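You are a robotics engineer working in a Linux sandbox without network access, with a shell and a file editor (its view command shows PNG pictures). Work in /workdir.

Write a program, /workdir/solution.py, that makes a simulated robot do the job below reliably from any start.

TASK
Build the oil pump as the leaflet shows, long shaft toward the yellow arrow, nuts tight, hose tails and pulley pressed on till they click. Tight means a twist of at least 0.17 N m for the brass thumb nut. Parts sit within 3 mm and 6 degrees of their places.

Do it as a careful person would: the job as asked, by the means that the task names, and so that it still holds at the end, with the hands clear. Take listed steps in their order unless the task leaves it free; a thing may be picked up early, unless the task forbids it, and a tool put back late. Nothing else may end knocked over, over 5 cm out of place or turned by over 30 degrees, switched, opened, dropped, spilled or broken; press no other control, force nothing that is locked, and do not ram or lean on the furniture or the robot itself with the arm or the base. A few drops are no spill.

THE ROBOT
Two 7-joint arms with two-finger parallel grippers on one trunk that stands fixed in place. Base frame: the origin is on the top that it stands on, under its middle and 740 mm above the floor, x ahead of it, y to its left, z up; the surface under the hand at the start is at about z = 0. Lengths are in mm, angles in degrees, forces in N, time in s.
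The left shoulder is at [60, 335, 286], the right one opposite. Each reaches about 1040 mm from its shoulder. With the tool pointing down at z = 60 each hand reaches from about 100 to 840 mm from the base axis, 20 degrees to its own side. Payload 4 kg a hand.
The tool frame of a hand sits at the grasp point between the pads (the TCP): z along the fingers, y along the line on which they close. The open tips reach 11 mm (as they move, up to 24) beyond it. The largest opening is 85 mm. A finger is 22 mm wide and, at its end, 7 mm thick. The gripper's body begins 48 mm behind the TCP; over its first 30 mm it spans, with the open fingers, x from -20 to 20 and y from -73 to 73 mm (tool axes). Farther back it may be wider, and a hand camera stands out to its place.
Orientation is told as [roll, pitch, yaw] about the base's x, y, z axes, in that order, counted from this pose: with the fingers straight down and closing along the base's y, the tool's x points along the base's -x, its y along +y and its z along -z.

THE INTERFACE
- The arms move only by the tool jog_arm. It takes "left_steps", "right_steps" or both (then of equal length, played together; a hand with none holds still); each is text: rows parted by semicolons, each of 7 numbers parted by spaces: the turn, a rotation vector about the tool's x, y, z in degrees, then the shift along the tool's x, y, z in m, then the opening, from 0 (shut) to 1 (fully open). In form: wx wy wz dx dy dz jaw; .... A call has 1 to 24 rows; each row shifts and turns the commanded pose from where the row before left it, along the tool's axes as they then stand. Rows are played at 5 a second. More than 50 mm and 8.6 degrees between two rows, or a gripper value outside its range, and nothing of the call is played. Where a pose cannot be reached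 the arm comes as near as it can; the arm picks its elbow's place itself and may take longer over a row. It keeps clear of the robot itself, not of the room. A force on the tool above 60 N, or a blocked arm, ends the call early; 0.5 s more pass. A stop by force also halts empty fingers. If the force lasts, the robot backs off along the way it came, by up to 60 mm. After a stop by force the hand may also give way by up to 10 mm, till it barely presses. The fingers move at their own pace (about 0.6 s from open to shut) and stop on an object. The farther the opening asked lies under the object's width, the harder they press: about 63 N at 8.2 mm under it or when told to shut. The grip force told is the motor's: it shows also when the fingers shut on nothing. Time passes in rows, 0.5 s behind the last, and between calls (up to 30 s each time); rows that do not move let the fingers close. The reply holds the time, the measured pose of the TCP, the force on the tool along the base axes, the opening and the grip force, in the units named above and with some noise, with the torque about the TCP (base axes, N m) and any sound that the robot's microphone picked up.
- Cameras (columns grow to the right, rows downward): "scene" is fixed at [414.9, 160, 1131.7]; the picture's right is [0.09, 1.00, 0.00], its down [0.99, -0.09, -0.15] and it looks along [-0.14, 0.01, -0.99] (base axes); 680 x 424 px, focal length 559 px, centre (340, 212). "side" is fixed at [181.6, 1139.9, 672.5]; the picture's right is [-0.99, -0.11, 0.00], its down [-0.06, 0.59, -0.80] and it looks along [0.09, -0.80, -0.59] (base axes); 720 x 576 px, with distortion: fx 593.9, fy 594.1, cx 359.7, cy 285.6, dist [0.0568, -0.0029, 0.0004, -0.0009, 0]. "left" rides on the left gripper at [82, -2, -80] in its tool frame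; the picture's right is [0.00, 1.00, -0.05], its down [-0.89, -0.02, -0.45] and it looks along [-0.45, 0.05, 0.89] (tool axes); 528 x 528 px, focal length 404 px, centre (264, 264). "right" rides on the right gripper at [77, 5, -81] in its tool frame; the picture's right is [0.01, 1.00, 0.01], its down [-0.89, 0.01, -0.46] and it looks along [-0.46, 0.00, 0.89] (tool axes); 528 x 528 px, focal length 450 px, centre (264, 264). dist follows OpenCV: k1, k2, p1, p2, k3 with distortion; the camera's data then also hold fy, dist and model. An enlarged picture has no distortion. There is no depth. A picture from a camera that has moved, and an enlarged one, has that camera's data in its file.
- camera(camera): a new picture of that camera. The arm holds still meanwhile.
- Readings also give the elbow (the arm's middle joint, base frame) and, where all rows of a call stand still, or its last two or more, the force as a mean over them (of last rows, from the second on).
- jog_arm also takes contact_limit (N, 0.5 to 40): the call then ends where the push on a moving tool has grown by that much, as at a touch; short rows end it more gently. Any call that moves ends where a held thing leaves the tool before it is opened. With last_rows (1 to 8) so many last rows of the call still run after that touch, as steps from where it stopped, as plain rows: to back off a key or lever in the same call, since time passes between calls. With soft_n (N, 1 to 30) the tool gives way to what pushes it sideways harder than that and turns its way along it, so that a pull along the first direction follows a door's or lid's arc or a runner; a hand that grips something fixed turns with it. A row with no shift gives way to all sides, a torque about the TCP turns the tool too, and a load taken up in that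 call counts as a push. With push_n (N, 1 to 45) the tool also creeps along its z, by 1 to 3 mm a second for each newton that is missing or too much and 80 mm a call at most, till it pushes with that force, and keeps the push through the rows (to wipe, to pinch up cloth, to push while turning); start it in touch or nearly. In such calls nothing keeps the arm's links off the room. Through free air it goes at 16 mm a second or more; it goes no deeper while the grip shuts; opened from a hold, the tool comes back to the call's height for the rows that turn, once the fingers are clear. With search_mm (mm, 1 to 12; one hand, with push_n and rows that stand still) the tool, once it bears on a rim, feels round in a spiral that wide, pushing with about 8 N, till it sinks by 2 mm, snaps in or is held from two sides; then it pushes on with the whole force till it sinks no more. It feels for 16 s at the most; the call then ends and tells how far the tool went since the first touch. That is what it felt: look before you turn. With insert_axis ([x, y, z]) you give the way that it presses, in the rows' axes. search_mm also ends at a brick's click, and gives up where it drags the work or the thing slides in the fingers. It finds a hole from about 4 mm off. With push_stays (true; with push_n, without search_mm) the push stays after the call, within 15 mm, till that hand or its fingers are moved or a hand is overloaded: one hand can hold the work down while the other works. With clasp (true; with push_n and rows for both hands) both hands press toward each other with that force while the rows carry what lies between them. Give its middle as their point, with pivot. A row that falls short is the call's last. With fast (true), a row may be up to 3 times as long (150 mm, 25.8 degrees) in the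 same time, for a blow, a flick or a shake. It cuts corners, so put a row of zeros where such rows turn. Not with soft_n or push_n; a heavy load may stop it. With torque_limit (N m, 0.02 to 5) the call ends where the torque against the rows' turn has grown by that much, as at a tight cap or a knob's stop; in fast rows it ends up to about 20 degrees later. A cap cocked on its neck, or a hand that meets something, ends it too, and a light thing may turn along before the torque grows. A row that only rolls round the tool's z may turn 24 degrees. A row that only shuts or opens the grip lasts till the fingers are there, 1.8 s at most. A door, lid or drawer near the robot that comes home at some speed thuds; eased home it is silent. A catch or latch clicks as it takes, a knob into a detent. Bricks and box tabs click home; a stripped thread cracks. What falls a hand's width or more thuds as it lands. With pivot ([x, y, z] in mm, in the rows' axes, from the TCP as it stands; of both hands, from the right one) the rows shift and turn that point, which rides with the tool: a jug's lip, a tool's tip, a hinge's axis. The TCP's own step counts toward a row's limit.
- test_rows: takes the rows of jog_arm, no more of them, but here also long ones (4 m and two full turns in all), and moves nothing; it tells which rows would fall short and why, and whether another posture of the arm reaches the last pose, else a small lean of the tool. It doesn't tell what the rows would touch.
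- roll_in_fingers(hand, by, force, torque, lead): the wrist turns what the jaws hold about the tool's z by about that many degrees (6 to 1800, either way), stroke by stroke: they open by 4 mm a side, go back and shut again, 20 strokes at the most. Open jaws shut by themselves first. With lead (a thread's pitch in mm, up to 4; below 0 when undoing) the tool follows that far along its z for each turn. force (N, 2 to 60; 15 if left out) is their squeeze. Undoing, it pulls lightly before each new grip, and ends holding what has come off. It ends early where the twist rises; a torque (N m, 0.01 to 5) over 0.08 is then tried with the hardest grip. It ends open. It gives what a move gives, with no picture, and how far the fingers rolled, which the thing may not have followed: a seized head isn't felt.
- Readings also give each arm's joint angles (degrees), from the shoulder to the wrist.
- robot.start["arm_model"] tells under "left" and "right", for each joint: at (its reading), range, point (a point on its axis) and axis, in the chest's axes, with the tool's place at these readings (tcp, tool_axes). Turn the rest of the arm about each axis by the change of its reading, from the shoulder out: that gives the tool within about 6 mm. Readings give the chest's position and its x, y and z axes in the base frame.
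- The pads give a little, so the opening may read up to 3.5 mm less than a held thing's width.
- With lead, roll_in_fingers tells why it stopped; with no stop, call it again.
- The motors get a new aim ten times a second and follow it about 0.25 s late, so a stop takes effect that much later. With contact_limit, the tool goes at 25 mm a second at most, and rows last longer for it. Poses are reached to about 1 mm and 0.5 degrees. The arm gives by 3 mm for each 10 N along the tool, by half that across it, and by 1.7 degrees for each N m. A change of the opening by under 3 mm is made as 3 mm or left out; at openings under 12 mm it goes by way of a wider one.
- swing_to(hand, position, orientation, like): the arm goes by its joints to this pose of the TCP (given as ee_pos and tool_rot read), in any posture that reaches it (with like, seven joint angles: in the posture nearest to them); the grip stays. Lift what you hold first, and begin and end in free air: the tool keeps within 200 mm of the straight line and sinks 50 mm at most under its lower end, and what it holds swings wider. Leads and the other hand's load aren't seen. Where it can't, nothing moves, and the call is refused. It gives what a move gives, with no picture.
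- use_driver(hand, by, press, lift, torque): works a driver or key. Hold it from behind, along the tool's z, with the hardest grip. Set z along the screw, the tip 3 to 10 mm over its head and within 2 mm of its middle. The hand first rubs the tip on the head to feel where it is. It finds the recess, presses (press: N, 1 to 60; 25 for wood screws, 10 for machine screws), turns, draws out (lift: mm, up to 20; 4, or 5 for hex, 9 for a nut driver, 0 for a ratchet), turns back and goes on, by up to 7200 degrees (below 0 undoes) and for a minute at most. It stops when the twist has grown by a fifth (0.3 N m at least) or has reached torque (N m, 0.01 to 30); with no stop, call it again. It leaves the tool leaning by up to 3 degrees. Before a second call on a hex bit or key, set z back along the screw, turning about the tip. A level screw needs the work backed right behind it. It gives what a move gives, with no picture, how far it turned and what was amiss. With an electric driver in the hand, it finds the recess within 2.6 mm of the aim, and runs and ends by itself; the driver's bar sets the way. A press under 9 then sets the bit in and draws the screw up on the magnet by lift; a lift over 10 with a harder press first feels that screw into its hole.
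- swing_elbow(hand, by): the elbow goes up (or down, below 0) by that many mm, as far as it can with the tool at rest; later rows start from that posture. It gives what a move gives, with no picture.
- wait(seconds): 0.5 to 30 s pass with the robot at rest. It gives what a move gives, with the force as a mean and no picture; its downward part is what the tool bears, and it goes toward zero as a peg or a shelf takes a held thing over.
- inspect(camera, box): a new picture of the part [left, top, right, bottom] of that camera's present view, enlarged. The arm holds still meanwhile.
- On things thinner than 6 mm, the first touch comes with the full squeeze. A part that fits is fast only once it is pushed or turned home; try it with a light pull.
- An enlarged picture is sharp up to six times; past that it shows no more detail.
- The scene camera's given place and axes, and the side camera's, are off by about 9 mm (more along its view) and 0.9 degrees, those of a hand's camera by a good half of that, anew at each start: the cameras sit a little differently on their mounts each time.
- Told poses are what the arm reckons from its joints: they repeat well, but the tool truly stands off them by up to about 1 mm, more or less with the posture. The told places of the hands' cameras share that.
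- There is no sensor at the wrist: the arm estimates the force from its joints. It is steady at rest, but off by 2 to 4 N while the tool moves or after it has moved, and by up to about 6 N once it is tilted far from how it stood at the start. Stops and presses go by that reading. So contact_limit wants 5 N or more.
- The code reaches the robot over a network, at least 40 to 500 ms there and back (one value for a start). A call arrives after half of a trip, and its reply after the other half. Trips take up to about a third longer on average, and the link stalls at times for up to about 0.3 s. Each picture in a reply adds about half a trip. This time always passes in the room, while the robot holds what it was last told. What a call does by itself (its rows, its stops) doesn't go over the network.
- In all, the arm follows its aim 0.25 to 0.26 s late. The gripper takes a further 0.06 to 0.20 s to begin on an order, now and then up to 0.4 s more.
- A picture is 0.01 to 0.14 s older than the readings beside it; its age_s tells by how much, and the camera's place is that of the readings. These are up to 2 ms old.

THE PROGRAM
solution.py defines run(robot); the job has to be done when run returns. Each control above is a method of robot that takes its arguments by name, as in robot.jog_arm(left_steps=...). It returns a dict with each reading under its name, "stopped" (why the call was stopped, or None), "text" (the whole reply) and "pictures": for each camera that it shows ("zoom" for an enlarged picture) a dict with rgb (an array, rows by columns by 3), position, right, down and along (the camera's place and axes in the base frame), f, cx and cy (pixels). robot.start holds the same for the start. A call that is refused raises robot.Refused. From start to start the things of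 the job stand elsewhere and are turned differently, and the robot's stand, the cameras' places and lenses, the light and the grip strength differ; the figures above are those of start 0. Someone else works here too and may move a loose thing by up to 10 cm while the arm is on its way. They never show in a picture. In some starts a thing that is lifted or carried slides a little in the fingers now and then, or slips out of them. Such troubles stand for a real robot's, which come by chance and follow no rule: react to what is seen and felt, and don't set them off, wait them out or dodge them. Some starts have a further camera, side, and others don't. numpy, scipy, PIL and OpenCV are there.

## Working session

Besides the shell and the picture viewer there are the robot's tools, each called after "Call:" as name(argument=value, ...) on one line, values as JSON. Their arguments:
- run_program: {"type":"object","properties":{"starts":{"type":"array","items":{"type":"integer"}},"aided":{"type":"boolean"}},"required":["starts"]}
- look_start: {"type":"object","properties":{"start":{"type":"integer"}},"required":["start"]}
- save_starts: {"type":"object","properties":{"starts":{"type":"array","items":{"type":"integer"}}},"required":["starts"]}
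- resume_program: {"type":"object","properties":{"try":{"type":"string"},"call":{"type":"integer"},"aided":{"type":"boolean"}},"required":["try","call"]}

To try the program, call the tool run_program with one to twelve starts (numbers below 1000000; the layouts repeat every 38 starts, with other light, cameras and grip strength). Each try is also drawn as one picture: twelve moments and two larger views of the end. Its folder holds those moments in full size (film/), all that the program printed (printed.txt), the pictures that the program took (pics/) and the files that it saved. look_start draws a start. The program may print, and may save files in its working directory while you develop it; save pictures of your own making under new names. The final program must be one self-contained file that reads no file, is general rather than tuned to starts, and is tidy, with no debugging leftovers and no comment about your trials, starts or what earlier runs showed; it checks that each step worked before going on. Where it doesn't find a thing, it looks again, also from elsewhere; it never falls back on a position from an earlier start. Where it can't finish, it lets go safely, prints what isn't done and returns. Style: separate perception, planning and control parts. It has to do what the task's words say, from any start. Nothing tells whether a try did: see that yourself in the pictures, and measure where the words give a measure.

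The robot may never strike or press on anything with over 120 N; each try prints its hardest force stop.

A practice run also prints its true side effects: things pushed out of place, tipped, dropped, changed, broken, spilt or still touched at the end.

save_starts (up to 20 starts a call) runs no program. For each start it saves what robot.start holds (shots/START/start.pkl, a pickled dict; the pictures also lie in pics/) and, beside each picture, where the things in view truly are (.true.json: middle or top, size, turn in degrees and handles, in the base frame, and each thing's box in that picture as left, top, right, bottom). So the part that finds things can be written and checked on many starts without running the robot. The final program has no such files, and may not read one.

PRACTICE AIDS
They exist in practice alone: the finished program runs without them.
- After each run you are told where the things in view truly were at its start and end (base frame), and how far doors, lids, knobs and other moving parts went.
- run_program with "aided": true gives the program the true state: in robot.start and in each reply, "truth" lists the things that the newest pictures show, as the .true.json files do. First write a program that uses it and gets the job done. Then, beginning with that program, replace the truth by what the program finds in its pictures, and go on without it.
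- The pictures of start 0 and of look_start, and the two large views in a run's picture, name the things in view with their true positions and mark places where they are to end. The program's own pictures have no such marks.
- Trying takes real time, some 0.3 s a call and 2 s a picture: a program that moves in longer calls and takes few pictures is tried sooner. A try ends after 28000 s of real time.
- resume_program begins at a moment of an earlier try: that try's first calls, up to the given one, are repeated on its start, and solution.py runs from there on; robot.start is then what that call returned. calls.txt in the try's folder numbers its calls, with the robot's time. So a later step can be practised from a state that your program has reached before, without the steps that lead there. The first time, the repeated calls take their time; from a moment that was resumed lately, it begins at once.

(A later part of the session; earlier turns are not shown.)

```bash
cd /workdir && cat src/50_plan.py
```

```text
class Scene:
    """What is known of the bench: the pump as built so far, the loose parts and the rest."""

    def __init__(self, pump, shoulders):
        self.pump = pump
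        self.mast = mast()
        self.fixed = self.mast + [column(shoulder) for shoulder in shoulders]
        self.relief = Relief(pump.middle)
        self.loose = []
        self.upset = set()    # kinds of which one may have fallen over
        self.doubts = []      # places where a part was expected and not got
        self.fitted = {}      # (kind, place): pose in the pump's nominal frame

    @property
    def bench(self):
        return self.pump.world((0, 0, -BASE_HEIGHT))[2]

    def anchor(self, frame):
        """Puts the pump at this pose, and what lies on the bench at the height that goes with it."""
        for body in self.loose:
            body.pose = shifted(body.pose, Z * (frame[2, 3] - self.pump.pose[2, 3]))
        self.pump = self.pump.at(frame)

    def bodies(self, but=None):
        return [body for body in [self.pump] + self.fixed + self.loose if body is not but]

    def seat(self, kind, place, height=None, yaw=0.0):
        """A part at its place in the pump, seated or with its underside at another nominal height."""
        height = PARTS[kind].home if height is None else height
        rotation = self.pump.pose[:3, :3] @ turn(Z * yaw)
        return Body(kind, pose(self.pump.world((*place, height)), rotation), self.pump.scale)

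    def built(self):
        return [self.seat(kind, place, yaw=heading(frame[:, 0])) for (kind, place), frame in self.fitted.items()]

    def lacks(self, kind):
        """How many things of a kind are still about on the bench."""
        return 1 if kind == "block" else sum((kind, place) not in self.fitted for place in PARTS[kind].places)

    def doubted(self, body):
        return sum(np.linalg.norm(body.middle - place) < 15 for place in self.doubts)

    def knows_all(self, kind):
        return sum(body.kind == kind and self.doubted(body) < 2 for body in self.loose) >= self.lacks(kind)

    def ground_along(self, view, pixel):
        """Where a small thing seen at this pixel rests: on the pump, another large thing or the bench."""
        carriers = [self.pump] + [body for body in self.loose if body.reach > 60]
        for height in (COVER_TOP + BASE_HEIGHT, CASE_TOP + BASE_HEIGHT, BASE_HEIGHT,
                       CASE_TOP, BLOCK_HEIGHT, COVER_TOP - CASE_TOP, PLATE_HEIGHT):
            z = self.bench + height * self.pump.scale
            probes = view.at_height(pixel, z + 10) - np.outer((11, 8.5), Z)
            if any(under < 0 < over for under, over in (body.distance(probes) for body in carriers)):
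                return view.at_height(pixel, z)
        return view.at_height(pixel, self.bench)

    def yaw_of(self, body):
        return heading(body.pose[:, 0]) - heading(self.pump.pose[:, 0])

    def build_in(self, kind, place, body):
        self.fitted[kind, place] = pose((*place, PARTS[kind].home), turn(Z * self.yaw_of(body)))
        shape = base_shape()
        for (name, _), frame in self.fitted.items():
            shape.include(SHAPES[name], frame)
        self.pump = Body("base", self.pump.pose, self.pump.scale, shape=shape)

    def clearance(self, tool, opening, but=None, enough=12.0):
        """The room round the hand at this pose, up to `enough`."""
        hand = gripper(tool, opening)
        points = hand.world(hand.shape.surface)
        spare = np.where(hand.shape.surface[:, 2] < -40, 0, enough + 2)
        room = min(enough, (points[:, 2] - self.bench + spare).min())
        for body in self.bodies(but):
            if room > 0 and hand.distance(body.middle[None])[0] < body.reach + room:
                room = min(room, hand.clearance(body))
        return room

    def room(self, points):
        """Each point's distance from the leaflet, the mast, the walls and the like."""
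        foot, pole = (body.distance(points) for body in self.mast)
        return np.min([self.relief.room(points - Z * self.bench), foot + 25, pole], 0)

    def crowding(self, kinematics, joints, berth=15):
        """By how many mm an arm in this posture lacks room."""
        centres, radii = kinematics.spheres(joints)
        lack = radii + berth - self.room(centres)
        return max(0.0, lack[UPPER_ARM:].max(), lack[COLUMN:UPPER_ARM].max() / 4)


def arm_gap(spheres, other_spheres):
    (centres, radii), (other_centres, other_radii) = spheres, other_spheres
    return (np.linalg.norm(centres[:, None] - other_centres, axis=-1) - radii[:, None] - other_radii).min()


@dataclass
class Route:
    goal: np.ndarray
    height: float
    tuck: float
    spheres: tuple            # what the arm sweeps on the way
    cost: float


def plan_route(scene, arm, goal, lowest):
    """The lowest route to a goal that passes over the parts and keeps clear of what is tall."""
    load = arm.load.body.skin[::5] if arm.load else np.zeros((1, 3))
    carried = np.vstack([gripper(pose(), arm.jaw).skin, load])
    path = transit(arm.kinematics, arm.joints, arm.pose, goal, lowest)
    hang = max(-(carried @ tool[2, :3]).min() for tool in path)
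    lowest = max(lowest, max(body.skin[:, 2].max() for body in [scene.pump] + scene.loose) + 15 + hang)
    chosen = None
    for rise, tuck in itertools.product(range(0, 301, 75), (0.0, 0.5, 0.9)):
        cost = rise / 15 + 8 * tuck
        if chosen is None or cost < chosen.cost and (rise == 0 or lowest + rise < 480):
            path = transit(arm.kinematics, arm.joints, arm.pose, goal, lowest + rise, tuck)
            postures = [arm.kinematics.posture(tool) for tool in path]
            for tool, joints in zip(path, postures):
                lacks = (scene.crowding(arm.kinematics, joints), 170 - arm.kinematics.trespass(tool),
                         25 - scene.room(apply(tool, load)).min(), 8 * arm.kinematics.overreach(joints))
                cost += (np.maximum(lacks, 0) ** 2).sum() / 60
            if chosen is None or cost < chosen.cost:
                chosen = Route(goal, lowest + rise, tuck, swept_spheres(arm.kinematics, postures), cost)
    return chosen


def swept_spheres(kinematics, postures):
    spheres = [kinematics.spheres(joints) for joints in postures]
    return (np.vstack([centres[COLUMN:] for centres, _ in spheres]),
            np.concatenate([radii[COLUMN:] for _, radii in spheres]))


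def plan_parking(scene, arm, busy):
    """A route for an idle arm to a place that is clear of the room, of the pump and of the spheres `busy`."""
    kinematics, options = arm.kinematics, []
    azimuths = np.arange(-60, 136, 15) * np.sign(kinematics.shoulder[1])
    for azimuth, radius, spin in itertools.product(azimuths, (230, 300, 380), (-80, 0, 80)):
        place = kinematics.shoulder * (1, 1, 0) + level(azimuth) * radius + Z * 370
        tool = pose(place, turn(Z * (azimuth + 180 + spin)) @ TOOL_DOWN)
        joints = kinematics.posture(tool)
        room = arm_gap(swept_spheres(kinematics, [joints]), busy)
        away = np.linalg.norm((place - scene.pump.middle)[:2])
        options.append((scene.crowding(kinematics, joints, 35) ** 2 + 6 * max(0.0, 60 - room) - 0.15 * min(room, 250)
                        - 0.05 * min(away, 400) - 0.03 * min(kinematics.trespass(tool), 800)
                        + abs(joints - arm.joints).max() / 15, tool))
    return plan_route(scene, arm, min(options, key=rating)[1], scene.bench + 225)


def plan_vantage(scene, arm, target, distance, points, weights):
    """(merit, tool pose) of the arm's best place for seeing weighted points round a target."""
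    chosen = (-np.inf, None)
    for lean, yaw in itertools.product(leans(20, 38), range(0, 360, 30)):
        rotation = lean @ turn(Z * yaw) @ TOOL_DOWN
        lens = arm.lens.seen_from(pose(target - distance * rotation[:, 2], rotation @ turn(X * -6)))
        tool = lens.pose @ inverse(arm.mount)
        joints = arm.kinematics.posture(tool)
        if arm.kinematics.margin(joints) < 3 or tool[2, 3] < scene.bench + 150:
            continue
        steep = unit(lens.eye - points)[:, 2] ** 2
        merit = (100 * (weights * steep) @ lens.shows(lens.project(points), 35) / weights.sum()
                 - arm.reluctance(tool) - angle_between(tool[:3, 2], -Z) / 20 - trespass_cost(arm.kinematics, tool))
        if merit > chosen[0]:
            crowding = scene.crowding(arm.kinematics, joints)
            merit -= 3 * crowding if crowding < 15 else np.inf
        if merit > chosen[0] and scene.clearance(tool, WIDEST, enough=40.0) > 39:
            chosen = (merit, tool)
    return chosen


def calibration_poses(scene, kinematics, apart):
    """Tool poses that show the pump's base from three sides, so many degrees apart."""
    centre = scene.pump.pose[:3, 3]
    azimuth, poses = heading(centre - kinematics.shoulder), []
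    for spin, distance in ((-apart, 140), (0, 190), (apart, 140)):
        rotations = [turn(level(azimuth + 90) * lean) @ turn(Z * (azimuth + 180 + spin)) @ TOOL_DOWN
                     for lean in range(-40, 41, 5)]
        poses.append(min((pose(centre - distance * rotation[:, 2], rotation) for rotation in rotations),
                         key=lambda tool: reach_cost(kinematics, tool)
                         + scene.crowding(kinematics, kinematics.posture(tool))))
    return poses


def plan_touch(scene, arm, points, opening, loose=None):
    """(cost, tool pose) of the arm's best way to lay its fingertips on one of some points of the pump or a part."""
    tip, options = fingertip(opening), []
    for point, spin, lean in itertools.product(points, range(0, 360, 30), range(-40, 41, 10)):
        rotation = turn(Z * (heading(point - arm.kinematics.shoulder) + spin)) @ TOOL_DOWN @ turn(Y * lean)
        corner = (-np.sign(rotation[2, 0].round(3)) * (PAD_HALF - PAD_CORNER), 0, tip - PAD_CORNER)
        tool = pose(point + PAD_CORNER * Z - rotation @ corner, rotation)
        options.append((reach_cost(arm.kinematics, tool) + arm.reluctance(tool) + abs(lean) / 2, tool))
    chosen = (np.inf, None)
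    for cost, tool in sorted(options, key=rating):
        if cost + room_cost(9) >= chosen[0]:
            break
        room = scene.clearance(tool, opening, loose, 9) if loose else scene.clearance(shifted(tool, 8 * Z), opening) - 3
        chosen = min(chosen, (cost + room_cost(room) + crowding_cost(scene, arm, tool), tool), key=rating)
    return chosen


def plan_drag(scene, body):
    """Points on top of a hemmed-in part, and the level step that takes the part farthest into the open."""
    around = np.vstack([circle(body.reach + extra, 0) for extra in (0, 10, 20, 30)]) + body.middle

    def hindrance(step):
        swept = np.vstack([body.skin + share * step + 3 * Z for share in (0.3, 1.0)])
        return 5e-4 * np.linalg.norm(body.middle + step - scene.pump.middle) + sum(
            np.mean(other.distance(around + step) < 0) - min(0.0, other.distance(swept).min()) / 20
            for other in scene.bodies(body))

    def top(offset):
        line = body.middle + offset + np.outer(np.arange(0, body.reach + 1, 0.5), Z)
        return line[np.argmax(body.distance(line) > 0)]

    step = min(18 * level(np.arange(0, 360, 15)), key=hindrance)
    tops = [top(share * step) for share in (0, 0.25, 0.5)]
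    return [point for point in tops if point[2] > tops[0][2] - 1], step


def plan_stroke(scene, arm, tool):
    """How far back and how far forward the hand is free to roll about its own axis from this pose."""
    kinematics, ends = arm.kinematics, []
    crowded = max(10.0, scene.crowding(kinematics, arm.joints) + 5)
    for way in (-10, 10):
        joints, angle = arm.joints, 0
        while abs(angle) < 300:
            rolled = tool @ pose(rotation=turn(Z * (angle + way)))
            joints, hand = kinematics.follow(joints, [rolled])[0], gripper(rolled, 33)
            if (kinematics.margin(joints) < min(-5.0, kinematics.margin(arm.joints) - 2) or abs(joints[2]) > 40
                    or scene.crowding(kinematics, joints) > crowded or min(map(hand.clearance, scene.fixed)) < 12):
                break
            angle += way
        ends.append(angle)
    return ends


def pad_reach(direction, tip):
    """How far a pad reaches from the TCP along a direction in the tool's frame."""
    return (PAD_HALF - PAD_CORNER) * abs(direction[0]) + (tip - PAD_CORNER) * direction[2] + PAD_CORNER


def pinch_pose(body, pinch, rotation, support, zone):
    """The tool pose with this rotation that gets most of the pads on the pinch, and how many mm that is.

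    `zone` is the range of the pinch's distance from the pads' middle line, and its greatest depth from their tips.
    """
    tip, point = fingertip(pinch.width * body.scale), body.world(pinch.point)
    x, depth = np.meshgrid(np.arange(zone[0], zone[1] + 0.1, 0.5), np.arange(2, zone[2], 0.25))
    spots = np.stack([x, 0 * x, tip - depth], -1)
    purchase = np.minimum(PAD_HALF - abs(x), depth) + 0.02 * (depth - abs(x))
    limits = [(-Z, point[2] - support - 1.2 - (pinch.width / 2 + 10) * abs(rotation[2, 1]))]
    inward = body.axis * np.sign(pinch.floor - pinch.point[2])
    beneath = angle_between(inward, rotation[:, 2]) - 90
    if beneath < 5 or pinch.shoulder:
        overhang = pinch.shoulder * np.tan(np.radians(np.clip(beneath, 0, 80)))
        limits.append((inward, (abs(pinch.point[2] - pinch.floor) - overhang) * body.scale))
    for direction, room in limits:
        direction = direction @ rotation
        purchase[pad_reach(direction, tip) - spots @ direction > room] = 0
    spot = np.unravel_index(purchase.argmax(), purchase.shape)
    return pose(point - rotation @ spots[spot], rotation), purchase[spot]


def pinch_poses(body, zone, dearest):
    """(tool pose, width, cost) of the ways to take a loose part, up to a surcharge."""
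    support = body.skin[:, 2].min()
    for pinch in PARTS[body.kind].pinches:
        cants = (0, -5, 5, -10, 10)
        if pinch.across:
            closings = [side * body.pose[:3, :3] @ pinch.across for side in (1, -1)]
        elif abs(body.axis[2]) > 0.98:
            closings, cants = unit(np.cross(body.axis, level(np.arange(0, 360, 15)))), (0,)
        else:
            closings = [side * unit(np.cross(body.axis, Z)) for side in (1, -1)]
        for closing, cant in itertools.product([closing for closing in closings if abs(closing[2]) < 0.6], cants):
            across = unit(np.cross(closing, -Z))
            upright = np.column_stack([across, closing, np.cross(across, closing)])
            lean = np.degrees(np.arctan2(-body.axis @ across, -body.axis @ upright[:, 2]))
            canted = turn(across if pinch.across else body.axis, cant) @ upright
            cost = pinch.surcharge + abs(cant) * (8 if pinch.across else 3)
            for tilt in np.arange(-60, 61, 15) + wrap(lean, 15):
                if abs(tilt) < pinch.most_tilt + 1 and cost <= dearest:
                    tool, purchase = pinch_pose(body, pinch, canted @ turn(Y * tilt), support, zone)
                    if purchase > 2.4:
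                        yield tool, pinch.width * body.scale, cost + 3 * max(0.0, 6 - purchase)


def reach_cost(kinematics, tool):
    """How awkward a tool pose, and the way down to it, is for an arm."""
    margin = min(kinematics.margin(kinematics.posture(shifted(tool, offset)))
                 for offset in (0 * Z, HOVER * Z, -HOVER * tool[:3, 2]))
    if margin < 0:
        return np.inf
    tilt = angle_between(tool[:3, 2], -Z)
    return (0.5 * max(0.0, 25 - margin) + tilt / 3 + tilt ** 2 / 150 + 6 * max(0.0, tilt - 61)
            + trespass_cost(kinematics, tool))


def trespass_cost(kinematics, tool):
    distance = kinematics.trespass(tool)
    return np.inf if distance < 150 else max(0.0, 300 - distance) / 10


def room_cost(room):
    return np.inf if room < 0.5 else 40 / room


def crowding_cost(scene, arm, tool):
    crowding = scene.crowding(arm.kinematics, arm.kinematics.posture(tool))
    return crowding / 3 + crowding ** 2 / 15


def nothing_more():
    return 0.0


def hovering(tool):
    return tool @ pose(-HOVER * Z)


@dataclass
class Grasp:
    cost: float
    arm: object = None
    body: Body = None
    tool: np.ndarray = None   # the tool's pose when it grips
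    width: float = 0.0
    opening: float = WIDEST
    direct: bool = False      # whether it leads to the part's seat


def carried_over(tool, planned, seen):
    """A tool pose on a part, moved to where the part is now seen; only a flange's turn about its axis counts."""
    rotation = seen.pose[:3, :3] @ planned.pose[:3, :3].T
    if PARTS[seen.kind].period < 180:
        rotation = turn_onto(planned.axis, seen.axis)
    return pose(seen.pose[:3, 3], rotation) @ shifted(tool, -planned.pose[:3, 3])


class GraspPlanner:
    """Chooses how to take one loose part, and where to put it: on its seat, or first elsewhere on the bench.

    A choice of goals is a function of the part and the tool's pose on it.  It gives pairs of
    the part at a goal and a function that tells the cost of what then remains to be done.
    """

    def __init__(self, scene, arms, moving, place):
        self.scene, self.arms, self.moving, self.place = scene, arms, moving, place
        self.part = PARTS[moving.kind]
        self.most_skew = 4 if self.part.fit == "thread" else 80      # of the fingers against the part's axis
        self._release_costs, self._onward_costs = {}, {}

    def seat_goals(self, body, tool):
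        if angle_between(tool[:3, 2], -body.axis) > self.most_skew:
            return []
        if self.part.period >= 180:
            yaws = np.arange(0, 360, self.part.period)
        else:
            yaws = np.arange(0, 360, 15) - heading(body.pose[:3, :3].T @ tool[:3, 1])
        return [(self.scene.seat(body.kind, self.place, self.part.release, yaw), nothing_more) for yaw in yaws]

    def bench_goals(self, body, tool):
        known = np.array(USUAL_TILTS[body.kind] + ODD_TILTS.get(body.kind, ()))
        now = known[abs(known - angle_between(self.moving.axis, Z)).argmin()]
        tilts = {*USUAL_TILTS[body.kind], now} | ({90} & set(known) if now == 180 else set())
        roll = 90 - heading(body.pose[:3, :3].T @ tool[:3, int(abs(body.axis @ tool[:3, 1]) < 0.7)])
        goals = []
        for spot, tilt, yaw, side in itertools.product(self.spots, tilts, range(0, 360, 30), (0, 180)):
            goal = body.at(pose(spot, turn(Z * yaw) @ turn(Y * tilt) @ turn(Z * (roll + side))))
            goal = resting(goal.at(shifted(goal.pose, spot - goal.middle)), self.scene.bench)
            key = (*spot, tilt, yaw if tilt % 180 else (yaw + roll + side) // 45 if self.part.period >= 180 else 0)
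            goals.append((goal, functools.partial(self.onward_cost, goal, key)))
        return goals

    def upright_goals(self, body, tool):
        if angle_between(tool[:3, 2], -body.axis) > 70:
            return []
        return [(resting(body.at(pose(body.middle, turn(Z * yaw))), self.scene.bench), nothing_more)
                for yaw in range(0, 360, 30)]

    def spots(self):
        """Free places on the bench: one handy for each arm, and two for both."""
        scene, relief, spots = self.scene, self.scene.relief, []
        room = ndimage.distance_transform_edt(relief.bare)[relief.bare] * relief.CELL
        points = relief.grid.points(scene.bench)[relief.bare]
        for body in scene.bodies(self.moving):
            room = np.minimum(room, body.distance(points + 4 * Z))
        room -= self.moving.reach
        cost = np.where(room > 15, 2500 / np.clip(room, 15, 110), np.inf)
        for end in (self.moving.middle, scene.pump.middle):
            cost += np.linalg.norm(points - end, axis=1) / 60
        for arms in [[arm] for arm in self.arms] + [self.arms] * 2:
            stretch = [abs(np.linalg.norm((points - arm.kinematics.shoulder)[:, :2], axis=1) - 480) for arm in arms]
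            choice = (cost + (np.max(stretch, axis=0) / 35) ** 2).argmin()
            if np.isfinite(cost[choice]):
                spots.append(points[choice])
                cost[np.linalg.norm(points - points[choice], axis=1) < 70] = np.inf
        return spots

    def onward_cost(self, goal, key):
        """The cost of seating the part from a place on the bench, after standing it up there if need be.

        Where that cannot be done it is high, and more so for more tilt.
        """
        if key not in self._onward_costs:
            cost, tilt = self.grasp(goal, self.seat_goals).cost, angle_between(goal.axis, Z)
            if np.isinf(cost) and tilt > 10 and USUAL_TILTS[goal.kind] == (0,):
                cost = 120 + self.grasp(goal, self.upright_goals).cost
            self._onward_costs[key] = min(cost, 300 + 3 * tilt)
        return self._onward_costs[key]

    def release_cost(self, arm, tool, width):
        key = (arm.hand, *np.rint(tool[:3, 3] / 2), *np.rint(tool[:3, :3].ravel() * 20))
        if key not in self._release_costs:
            spin = arm.kinematics.posture(tool)[6] * arm.kinematics.signs[6]
            cost = reach_cost(arm.kinematics, tool) + arm.distrust(tool)
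            cost += abs(spin + 60) / 12 if self.part.fit == "thread" else abs(spin) / 40
            if np.isfinite(cost):
                cost += room_cost(self.scene.clearance(shifted(tool, 4 * Z), width + 8, self.moving, 4.0))
                cost += crowding_cost(self.scene, arm, tool)
            self._release_costs[key] = cost
        return self._release_costs[key]

    def destination(self, arm, body, tool, width, goals):
        """(cost, goal) of the best goal for a part held in this way."""
        hold, chosen = inverse(body.pose) @ tool, (np.inf, None)
        for goal, onward in goals(body, tool):
            cost = self.release_cost(arm, goal.pose @ hold, width)
            if cost < chosen[0]:
                chosen = min(chosen, (cost + onward(), goal), key=rating)
        return chosen

    def approach(self, tool, width):
        """(cost, opening) of the best way for the fingers to get round the part."""
        options = []
        for slack, dearer in ((7, 0), (4, 3), (2, 12)):
            opening = min(WIDEST, width + 2 * slack)
            swept = tool @ pose(Z * (fingertip(width) - fingertip(opening)))
            options.append((room_cost(self.scene.clearance(swept, opening, self.moving)) + dearer, opening))
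            if options[0][0] < room_cost(6):
                break
        cost, opening = min(options)
        way_in = (self.scene.clearance(tool @ pose(-back * Z), opening, self.moving, 1.0) for back in (30, 60, HOVER))
        return cost + 150 * (np.isfinite(cost) and min(way_in) < 0.5), opening

    def grasp(self, body, goals):
        """The best grasp that takes the part to one of the goals; its cost is infinite if there is none."""
        ways = [body]
        if self.part.reversible:
            ways = [way for way in (body, overturned(body, X)) if way.axis[2] > -0.3]
        chosen, at_present = Grasp(np.inf), body is self.moving
        least = room_cost(4) if goals == self.seat_goals else 85 if body.kind == "hose tail" else 20
        for zone, dearer in (((-9, 9, 12), 0), ((-9, -6, 12), 12), ((6, 9, 12), 12), ((-9, 9, 3), 25)):
            if dearer and (chosen.cost < least + 50 or not at_present):
                break
            options = [Grasp(cost + dearer + reach_cost(arm.kinematics, tool) + arm.reluctance(tool),
                             arm, way, tool, width)
                       for way in ways for tool, width, cost in pinch_poses(way, zone, 100 * at_present)
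                       for arm in self.arms]
            for grasp in sorted(options, key=lambda option: option.cost):
                if grasp.cost + room_cost(12) + least >= chosen.cost:
                    break
                if goals == self.seat_goals and angle_between(grasp.tool[:3, 2], -grasp.body.axis) > self.most_skew:
                    continue
                extra, grasp.opening = self.approach(grasp.tool, grasp.width)
                grasp.cost += extra + max(crowding_cost(self.scene, grasp.arm, tool)
                                          for tool in (grasp.tool, hovering(grasp.tool)))
                if grasp.cost + least < chosen.cost:
                    grasp.cost += self.destination(grasp.arm, grasp.body, grasp.tool, grasp.width, goals)[0]
                    chosen = min(chosen, grasp, key=lambda option: option.cost)
        chosen.direct = goals == self.seat_goals
        return chosen
```

```bash
cd /workdir && cat src/60_arm.py src/70_cell.py
```

```text
# ======================================================================================
# Control
# ======================================================================================

class Setback(Exception):
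    """A step did not work out and has to be tried anew."""


class Dropped(Setback):
    """The part has left the fingers."""

    def __init__(self, body):
        super().__init__(f"the {PARTS[body.kind].name} slipped out of the fingers")
        self.body = body


@dataclass
class Load:
    """A part in the fingers."""
    body: Body                # in the tool's frame, as the camera sees it
    bias: np.ndarray          # from there to where it truly is
    width: float

    @property
    def pose(self):
        return self.body.pose @ self.bias


class Arm:
    """One arm with its gripper and camera."""

    def __init__(self, robot, hand):
        self.robot, self.hand = robot, hand
        self.kinematics = Kinematics(robot.start, hand)
        self.jaw, self.load, self.clicks = WIDEST, None, 0
        self._read(robot.start)
        self.aim = self.pose      # the commanded pose, from which the tool hangs as on a spring
        self.correction = np.eye(4)
        self.lens = View(robot.start["pictures"][hand])
        self.mount = inverse(self.pose) @ self.lens.told
        self.lens.usable = ~self.lens.cover([self.fingers()], 4)
        self.pump_pose = None     # where this arm reckons the pump to be
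        self.shunned = []         # tool poses that did not work

    def _read(self, reply):
        rotation = Rotation.from_euler("xyz", reply[f"{self.hand}_tool_rot"], degrees=True).as_matrix()
        self.pose = pose(reply[f"{self.hand}_ee_pos"], rotation @ TOOL_DOWN)
        self.joints = np.array(reply[f"{self.hand}_joint angles"], float)
        self.force = np.array(reply[f"{self.hand}_force"], float)
        self.opening = float(reply[f"{self.hand}_opening"])
        self.stopped = reply["stopped"]
        self.clicks += any(sound in reply["text"].partition("heard:")[2] for sound in ("snap", "click"))

    def call(self, control, path=(), **arguments):
        """Gives an order that moves the aim along a path, and notices if the part in the fingers gets lost."""
        self._read(getattr(self.robot, control)(**arguments))
        if self.stopped:
            self.aim = nearest_on(path, self.pose) if "line" in self.stopped else self.pose
            if gap(self.aim, self.pose)[0] > 2 + np.linalg.norm(self.force) / 3:
                self.aim = self.pose
        elif path:
            self.aim = path[-1]
        if self.load and self.opening < self.load.width - 2.5:
            load, self.load = self.load, None
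            self.grip(0)
            if self.opening < 3:
                raise Dropped(load.body.at(self.pose @ load.pose))
            self.load = Load(load.body, load.bias, self.opening)

    def play(self, poses, **options):
        """Aims at one tool pose after the other, one to a row.  Tells whether all rows were played."""
        for k in range(0, len(poses), 24):
            path, rows = [self.aim] + poses[k:k + 24], []
            for a, b in itertools.pairwise(path):
                step = inverse(a) @ b
                numbers = (*turn_vector(step[:3, :3]), *step[:3, 3] / 1000, self.jaw / WIDEST)
                rows.append(" ".join(f"{number:.6f}" for number in numbers))
            self.call("jog_arm", path, **{f"{self.hand}_steps": "; ".join(rows)}, **options)
            if self.stopped or max(gap(self.pose, self.aim)) > 15:
                return False
        return True

    def reckon(self):
        """In free air the tool is at its aim but for a little play; this keeps the two from drifting apart."""
        self.aim = blend(self.aim, self.pose, 0.4 if max(gap(self.aim, self.pose)) < 1.5 else 1.0)

    def move(self, goal, step=ROW_MM):
        self.play(straight(self.aim, goal, step) + [goal])
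        self.reckon()

    def approach(self, goal, step, force):
        """Moves toward a pose until a touch of this force.  Tells whether it got there."""
        return self.play(straight(self.aim, goal, step), contact_limit=force) and gap(self.pose, goal)[0] < 2.5

    def rest(self):
        self.call("wait", seconds=0.5)

    def swing(self, goal):
        """Goes to a pose joint by joint, which also sets the elbow upright.  Tells whether it could."""
        angles = Rotation.from_matrix(goal[:3, :3] @ TOOL_DOWN).as_euler("xyz", degrees=True)
        try:
            self.call("swing_to", [self.aim, goal], hand=self.hand, position=goal[:3, 3].round(2).tolist(),
                      orientation=angles.round(2).tolist(), like=self.kinematics.posture(goal).round(1).tolist())
        except self.robot.Refused:
            return False
        return not self.stopped

    def travel(self, route):
        """Follows a route: by rows, or by swings if rows would tip the elbow over.  Tells whether it arrived."""
        goal, height = route.goal, route.height
        path = transit(self.kinematics, self.joints, self.aim, goal, height, route.tuck)
        if not self.kinematics.keeps_elbow_up(self.joints, path):
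            height += 40
            if self.pose[2, 3] < height - 5:
                self.move(raised(self.pose, height))
            for waypoint in swing_stages(self.kinematics, self.joints, path, height):
                if not self.swing(waypoint):
                    break
            path = transit(self.kinematics, self.joints, self.aim, goal, height,
                           route.tuck * (gap(self.pose, raised(goal, height))[0] > 100))
        arrived = self.play(path + [goal])
        self.reckon()
        if arrived and max(gap(self.aim, goal)) > 2:
            self.move(goal, 12)
        return gap(self.pose, goal)[0] < 5

    def grip(self, opening):
        self.jaw = float(np.clip(opening, 0, WIDEST))
        self.play([self.aim])

    def rise(self, distance):
        self.move(shifted(self.pose, distance * Z), 20)

    def relax(self):
        """Takes all force off the tool."""
        if max(gap(self.aim, self.pose)) > 1:
            self.play(straight(self.aim, self.pose, 8))

    def wiggle(self, centre, radius, swing):
        """Bears down lightly while the tool circles, and swings to and fro about a point."""
        start = shifted(self.aim, Z * (self.pose[2, 3] - self.aim[2, 3]))
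        tools = [shifted(spun(start, centre, swing * np.sin(2 * phase)), radius * np.sin(phase) * level(344 * phase))
                 for phase in np.linspace(0, np.pi, 24)]
        self.play([bearing_down(self.kinematics, tool, 3) for tool in tools])
        self.relax()

    def press(self, force, done):
        """Presses straight down ever harder, up to this force, until `done()`; then eases off."""
        self.relax()
        start, idle, trim = self.pose, self.force, np.zeros(3)
        for _ in range(20):
            push, moved = self.force - idle, (self.pose - start)[:3, 3]
            if done() or push[2] > force or np.linalg.norm(self.force) > 52:
                break
            trim += (0.4 * (push - np.clip(push, -1, 1)) - 0.5 * moved) * (1, 1, 0)
            lead = self.pose[2, 3] - self.aim[2, 3] + min(4.0, 1.2 + (force - push[2]) / 3)
            self.play([bearing_down(self.kinematics, shifted(start, trim + moved * Z), lead)] * 2)
        self.relax()

    def roll(self, angle, step=ROW_DEGREES, **options):
        """Turns the tool about its own axis.  Tells whether it got all the way."""
        angles = np.linspace(0, angle, 1 + int(np.ceil(abs(angle) / step)))[1:]
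        return self.play([self.aim @ pose(rotation=turn(Z * part)) for part in angles], **options)

    def fingers(self):
        return gripper(self.pose, self.opening, whole=False)

    def held(self):
        return self.load.body.at(self.pose @ self.load.pose)

    def let_go(self):
        """Opens the fingers, and lifts them clear of the part."""
        top = self.held().skin[:, 2].max()
        self.relax()
        self.load = None
        self.grip(self.opening + 8)
        self.rise(max(45, top + 15 - self.fingers().skin[:, 2].min()))

    def look(self, point=None, radius=None):
        """A new view from the hand: the whole picture, or enlarged round a point."""
        if point is None:
            return View(self.robot.camera(camera=self.hand)["pictures"][self.hand], self.correction)
        lens = self.lens.seen_from(self.pose @ self.mount @ self.correction)
        size = min(lens.usable.shape)
        half = int(np.clip(radius * lens.pixels_per_mm(point), size / 12, size / 2))
        u, v = np.clip(lens.project(point), half, size - half).astype(int).tolist()
        return self._enlarged([u - half, v - half, u + half, v + half])

    def close_up(self, point, radius):
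        """An enlarged view round a point, with the fingers marked as of no use."""
        view = self.look(point, radius)
        view.usable &= ~view.cover([self.fingers()])
        return view

    def look_sharply(self):
        """The whole picture at twice the detail."""
        size = min(self.lens.usable.shape)
        side = size * 6 // 11
        corners = itertools.product((0, size - side), repeat=2)
        tiles = [self._enlarged([u, v, u + side, v + side]) for u, v in corners]
        return stitched(self.look(), tiles)

    def _enlarged(self, box):
        return View(self.robot.inspect(camera=self.hand, box=box)["pictures"]["zoom"], self.correction)

    def spheres(self):
        return self.kinematics.spheres(self.joints)

    def distrust(self, tool):
        """The cost of a pose near which things have gone wrong."""
        return 40 * sum(d < 20 and a < 35 for d, a in (gap(tool, shunned) for shunned in self.shunned))

    def reluctance(self, tool):
        """The cost of bringing this hand to a pose from where it is."""
        return self.distrust(tool) + abs(self.kinematics.posture(tool) - self.joints).max() / 40


class Workcell:
    """Both arms and what they know of the bench: moving about, and looking for things."""

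    def __init__(self, robot):
        self.robot = robot
        self.arms = {hand: Arm(robot, hand) for hand in HANDS}
        self.scene = None
        self.last_used = None

    @property
    def ready_arms(self):
        return [arm for arm in self.arms.values() if arm.pump_pose is not None]

    def other(self, arm):
        return next(other for other in self.arms.values() if other is not arm)

    def go(self, arm, goal, above_bench=150.0):
        """Brings a hand to a pose in free air, after the other arm has made way."""
        scene, idle = self.scene, self.other(arm)
        route = plan_route(scene, arm, goal, scene.bench + above_bench)
        if idle is self.last_used or arm_gap(swept_spheres(idle.kinematics, [idle.joints]), route.spheres) < 50:
            retreat = plan_parking(scene, idle, route.spheres)
            if arm_gap(retreat.spheres, swept_spheres(arm.kinematics, [arm.joints])) < 25:
                arm.travel(plan_parking(scene, arm, retreat.spheres))
                route = plan_route(scene, arm, goal, scene.bench + above_bench)
                retreat = plan_parking(scene, idle, route.spheres)
            idle.travel(retreat)
        self.last_used = arm
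        if arm.pump_pose is not None:
            scene.anchor(arm.pump_pose)
        if not arm.travel(route):
            arm.shunned.append(goal)
            raise Setback(f"the {arm.hand} hand did not get where it was sent")

    def without_robot(self, view, arm=None, margin=8):
        """The view with the arms, and the fingers of the hand that took it, marked as of no use."""
        for each in self.arms.values():
            centres, radii = each.spheres()
            view.hide_spheres(centres[:UPPER_ARM + 3] if each is arm else centres, radii + margin)
        if arm:
            view.usable &= ~view.cover([arm.fingers()], margin / 2)
        return view

    def get_ready(self):
        """Finds the pump's base and lets each hand measure it."""
        pictures = self.robot.start["pictures"]
        for attempt in range(3):
            if not self.ready_arms:
                if attempt:
                    pictures = {name: self.robot.camera(camera=name)["pictures"][name] for name in pictures}
                self.find_pump(pictures)
            for arm in sorted(self.arms.values(), key=lambda arm: gap(arm.pose, self.scene.pump.pose)[0]):
                if arm not in self.ready_arms:
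                    with contextlib.suppress(Setback):
                        self.calibrate(arm, 105 - 25 * attempt)
        if not self.ready_arms:
            raise Setback("the pump's base could not be measured")

    def find_pump(self, pictures):
        views = {name: self.without_robot(View(picture), self.arms.get(name), 12) for name, picture in pictures.items()}
        evidence = [View(picture) for picture in pictures.values()]
        score, x, y, yaw = spot_pump(evidence)
        for arm, swing in itertools.product(self.arms.values(), (1, -2)):
            if score > 0.14:
                break
            rotation = turn(X * (-25 if arm.hand == "left" else 25) * swing) @ arm.pose[:3, :3]
            arm.move(pose(arm.pose[:3, 3], rotation))
            evidence.append(arm.look())
            score, x, y, yaw = spot_pump(evidence)
        if score == 0:
            raise Setback("the pump's base was not found")
        shoulders = [arm.kinematics.shoulder for arm in self.arms.values()]
        self.scene = scene = Scene(Body("base", pose((x, y, 28), turn(Z * yaw)), 0.96), shoulders)
        for name in sorted(views, key=lambda name: (name in HANDS, name)):
            bare, top = bare_bench(views[name], scene.relief.likely_bench(scene.bench))
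            scene.relief.widen(views[name], top, scene.bench)
            scene.relief.carve(views[name], bare, scene.bench, 8 if name in HANDS else 20)
        scene.relief.lower([scene.pump.middle, 0 * X] + shoulders, (150, 130, 130, 130), (0, 0, 0, 0))
        for arm in self.arms.values():
            centres, radii = arm.spheres()
            scene.relief.lower(centres, radii + 20, centres[:, 2] - radii - 20)

    def calibrate(self, arm, spin):
        """Measures the base, by sight and touch, together with the seat of this hand's camera."""
        scene = self.scene
        left, middle, right = calibration_poses(scene, arm.kinematics, spin)
        arm.jaw, views, pad_views = 30.0, [], []
        for tool in sorted([left, right], key=arm.reluctance) + [middle]:
            self.go(arm, tool, 160)
            arm.grip(arm.jaw)
            views.append(self.without_robot(arm.look(scene.pump.middle, 90), arm))
            pads = Body("pads", arm.pose, shape=pads_shape(arm.opening))
            pad_views.append((arm.look(pads.middle, 32), pads))
        results = [(*calibrate(views, scene.pump, *pair, 15), pair) for pair in pad_views]
        base, correction, pair = max(results, key=lambda result: result[0].score)
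        if base.score < 0.5:
            raise Setback("the pump's base was not recognised")
        scene.pump, arm.correction, arm.jaw = base, correction, 8.0
        _, tool = plan_touch(scene, arm, base.world([(0, 24, 0), (0, -24, 0)]), arm.jaw)
        if tool is not None:
            self.go(arm, shifted(tool, 60 * Z), 100)
            arm.move(shifted(tool, 7 * Z), 20)
            if not arm.approach(shifted(tool, -8 * Z), 1.5, 6):
                arm.press(6, lambda: arm.pose[2, 3] < tool[2, 3] - 8)
                felt = base.at(shifted(base.pose, Z * (arm.pose[2, 3] - tool[2, 3])))
                result = calibrate(views, felt, *pair, 0.01)
                if result[0].score > base.score - 0.15:
                    scene.pump, arm.correction = result
            arm.rise(60)
        arm.pump_pose = scene.pump.pose

    def watch(self, arm):
        """Takes a sharp view from where the hand is, and brings the scene up to date with it."""
        scene = self.scene
        arm.rest()
        view = self.without_robot(arm.look_sharply(), arm, 4)
        bare, top = bare_bench(view, scene.relief.likely_bench(scene.bench))
        if bare.any():
            Finder(view, bare, scene).update()
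        known = view.cover([scene.pump] + scene.loose, 12) & view.usable
        if not scene.fitted:
            scene.relief.widen(view, top, scene.bench)
        scene.relief.carve(view, bare | known, scene.bench, 2)
        return view

    def search(self, centre, spread, kinds, most_views):
        """Looks over the bench, first near a centre, until all parts of these kinds are known."""
        scene, grid = self.scene, self.scene.relief.grid
        points = grid.points(scene.bench)
        away = np.linalg.norm((points - centre)[..., :2], axis=-1)
        interest = np.exp(-away / spread) + 0.01 * np.exp(-away / 500)
        for count in range(most_views):
            if all(map(scene.knows_all, kinds)):
                break
            low = morph(scene.relief.height < 100, cv2.MORPH_DILATE, 3)
            weights = interest * np.where(low, 1.0, 0.1) * morph(scene.relief.bench, cv2.MORPH_DILATE, 8)
            target = points[np.unravel_index(ndimage.gaussian_filter(weights, 10).argmax(), grid.shape)]
            options, distance = [], min(490, 280 + spread + 60 * count)
            for arm in self.ready_arms:
                merit, tool = plan_vantage(scene, arm, target, distance, points[::3, ::3].reshape(-1, 3),
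                                           weights[::3, ::3].ravel())
                options.append((merit + 8 * (arm is self.last_used), arm, tool))
            _, arm, tool = max(options, key=rating)
            interest[np.linalg.norm(points - target, axis=-1) < 130] *= 0.4
            if tool is not None:
                arm.jaw = WIDEST
                arm.shunned.append(tool)
                with contextlib.suppress(Setback):
                    self.go(arm, tool, 250)
                view = self.watch(arm)
                view.usable = morph(view.usable, cv2.MORPH_ERODE, 25)
                interest[view.shows(view.project(points), 60) & (unit(view.eye - points)[..., 2] > 0.65)] *= 0.08
```

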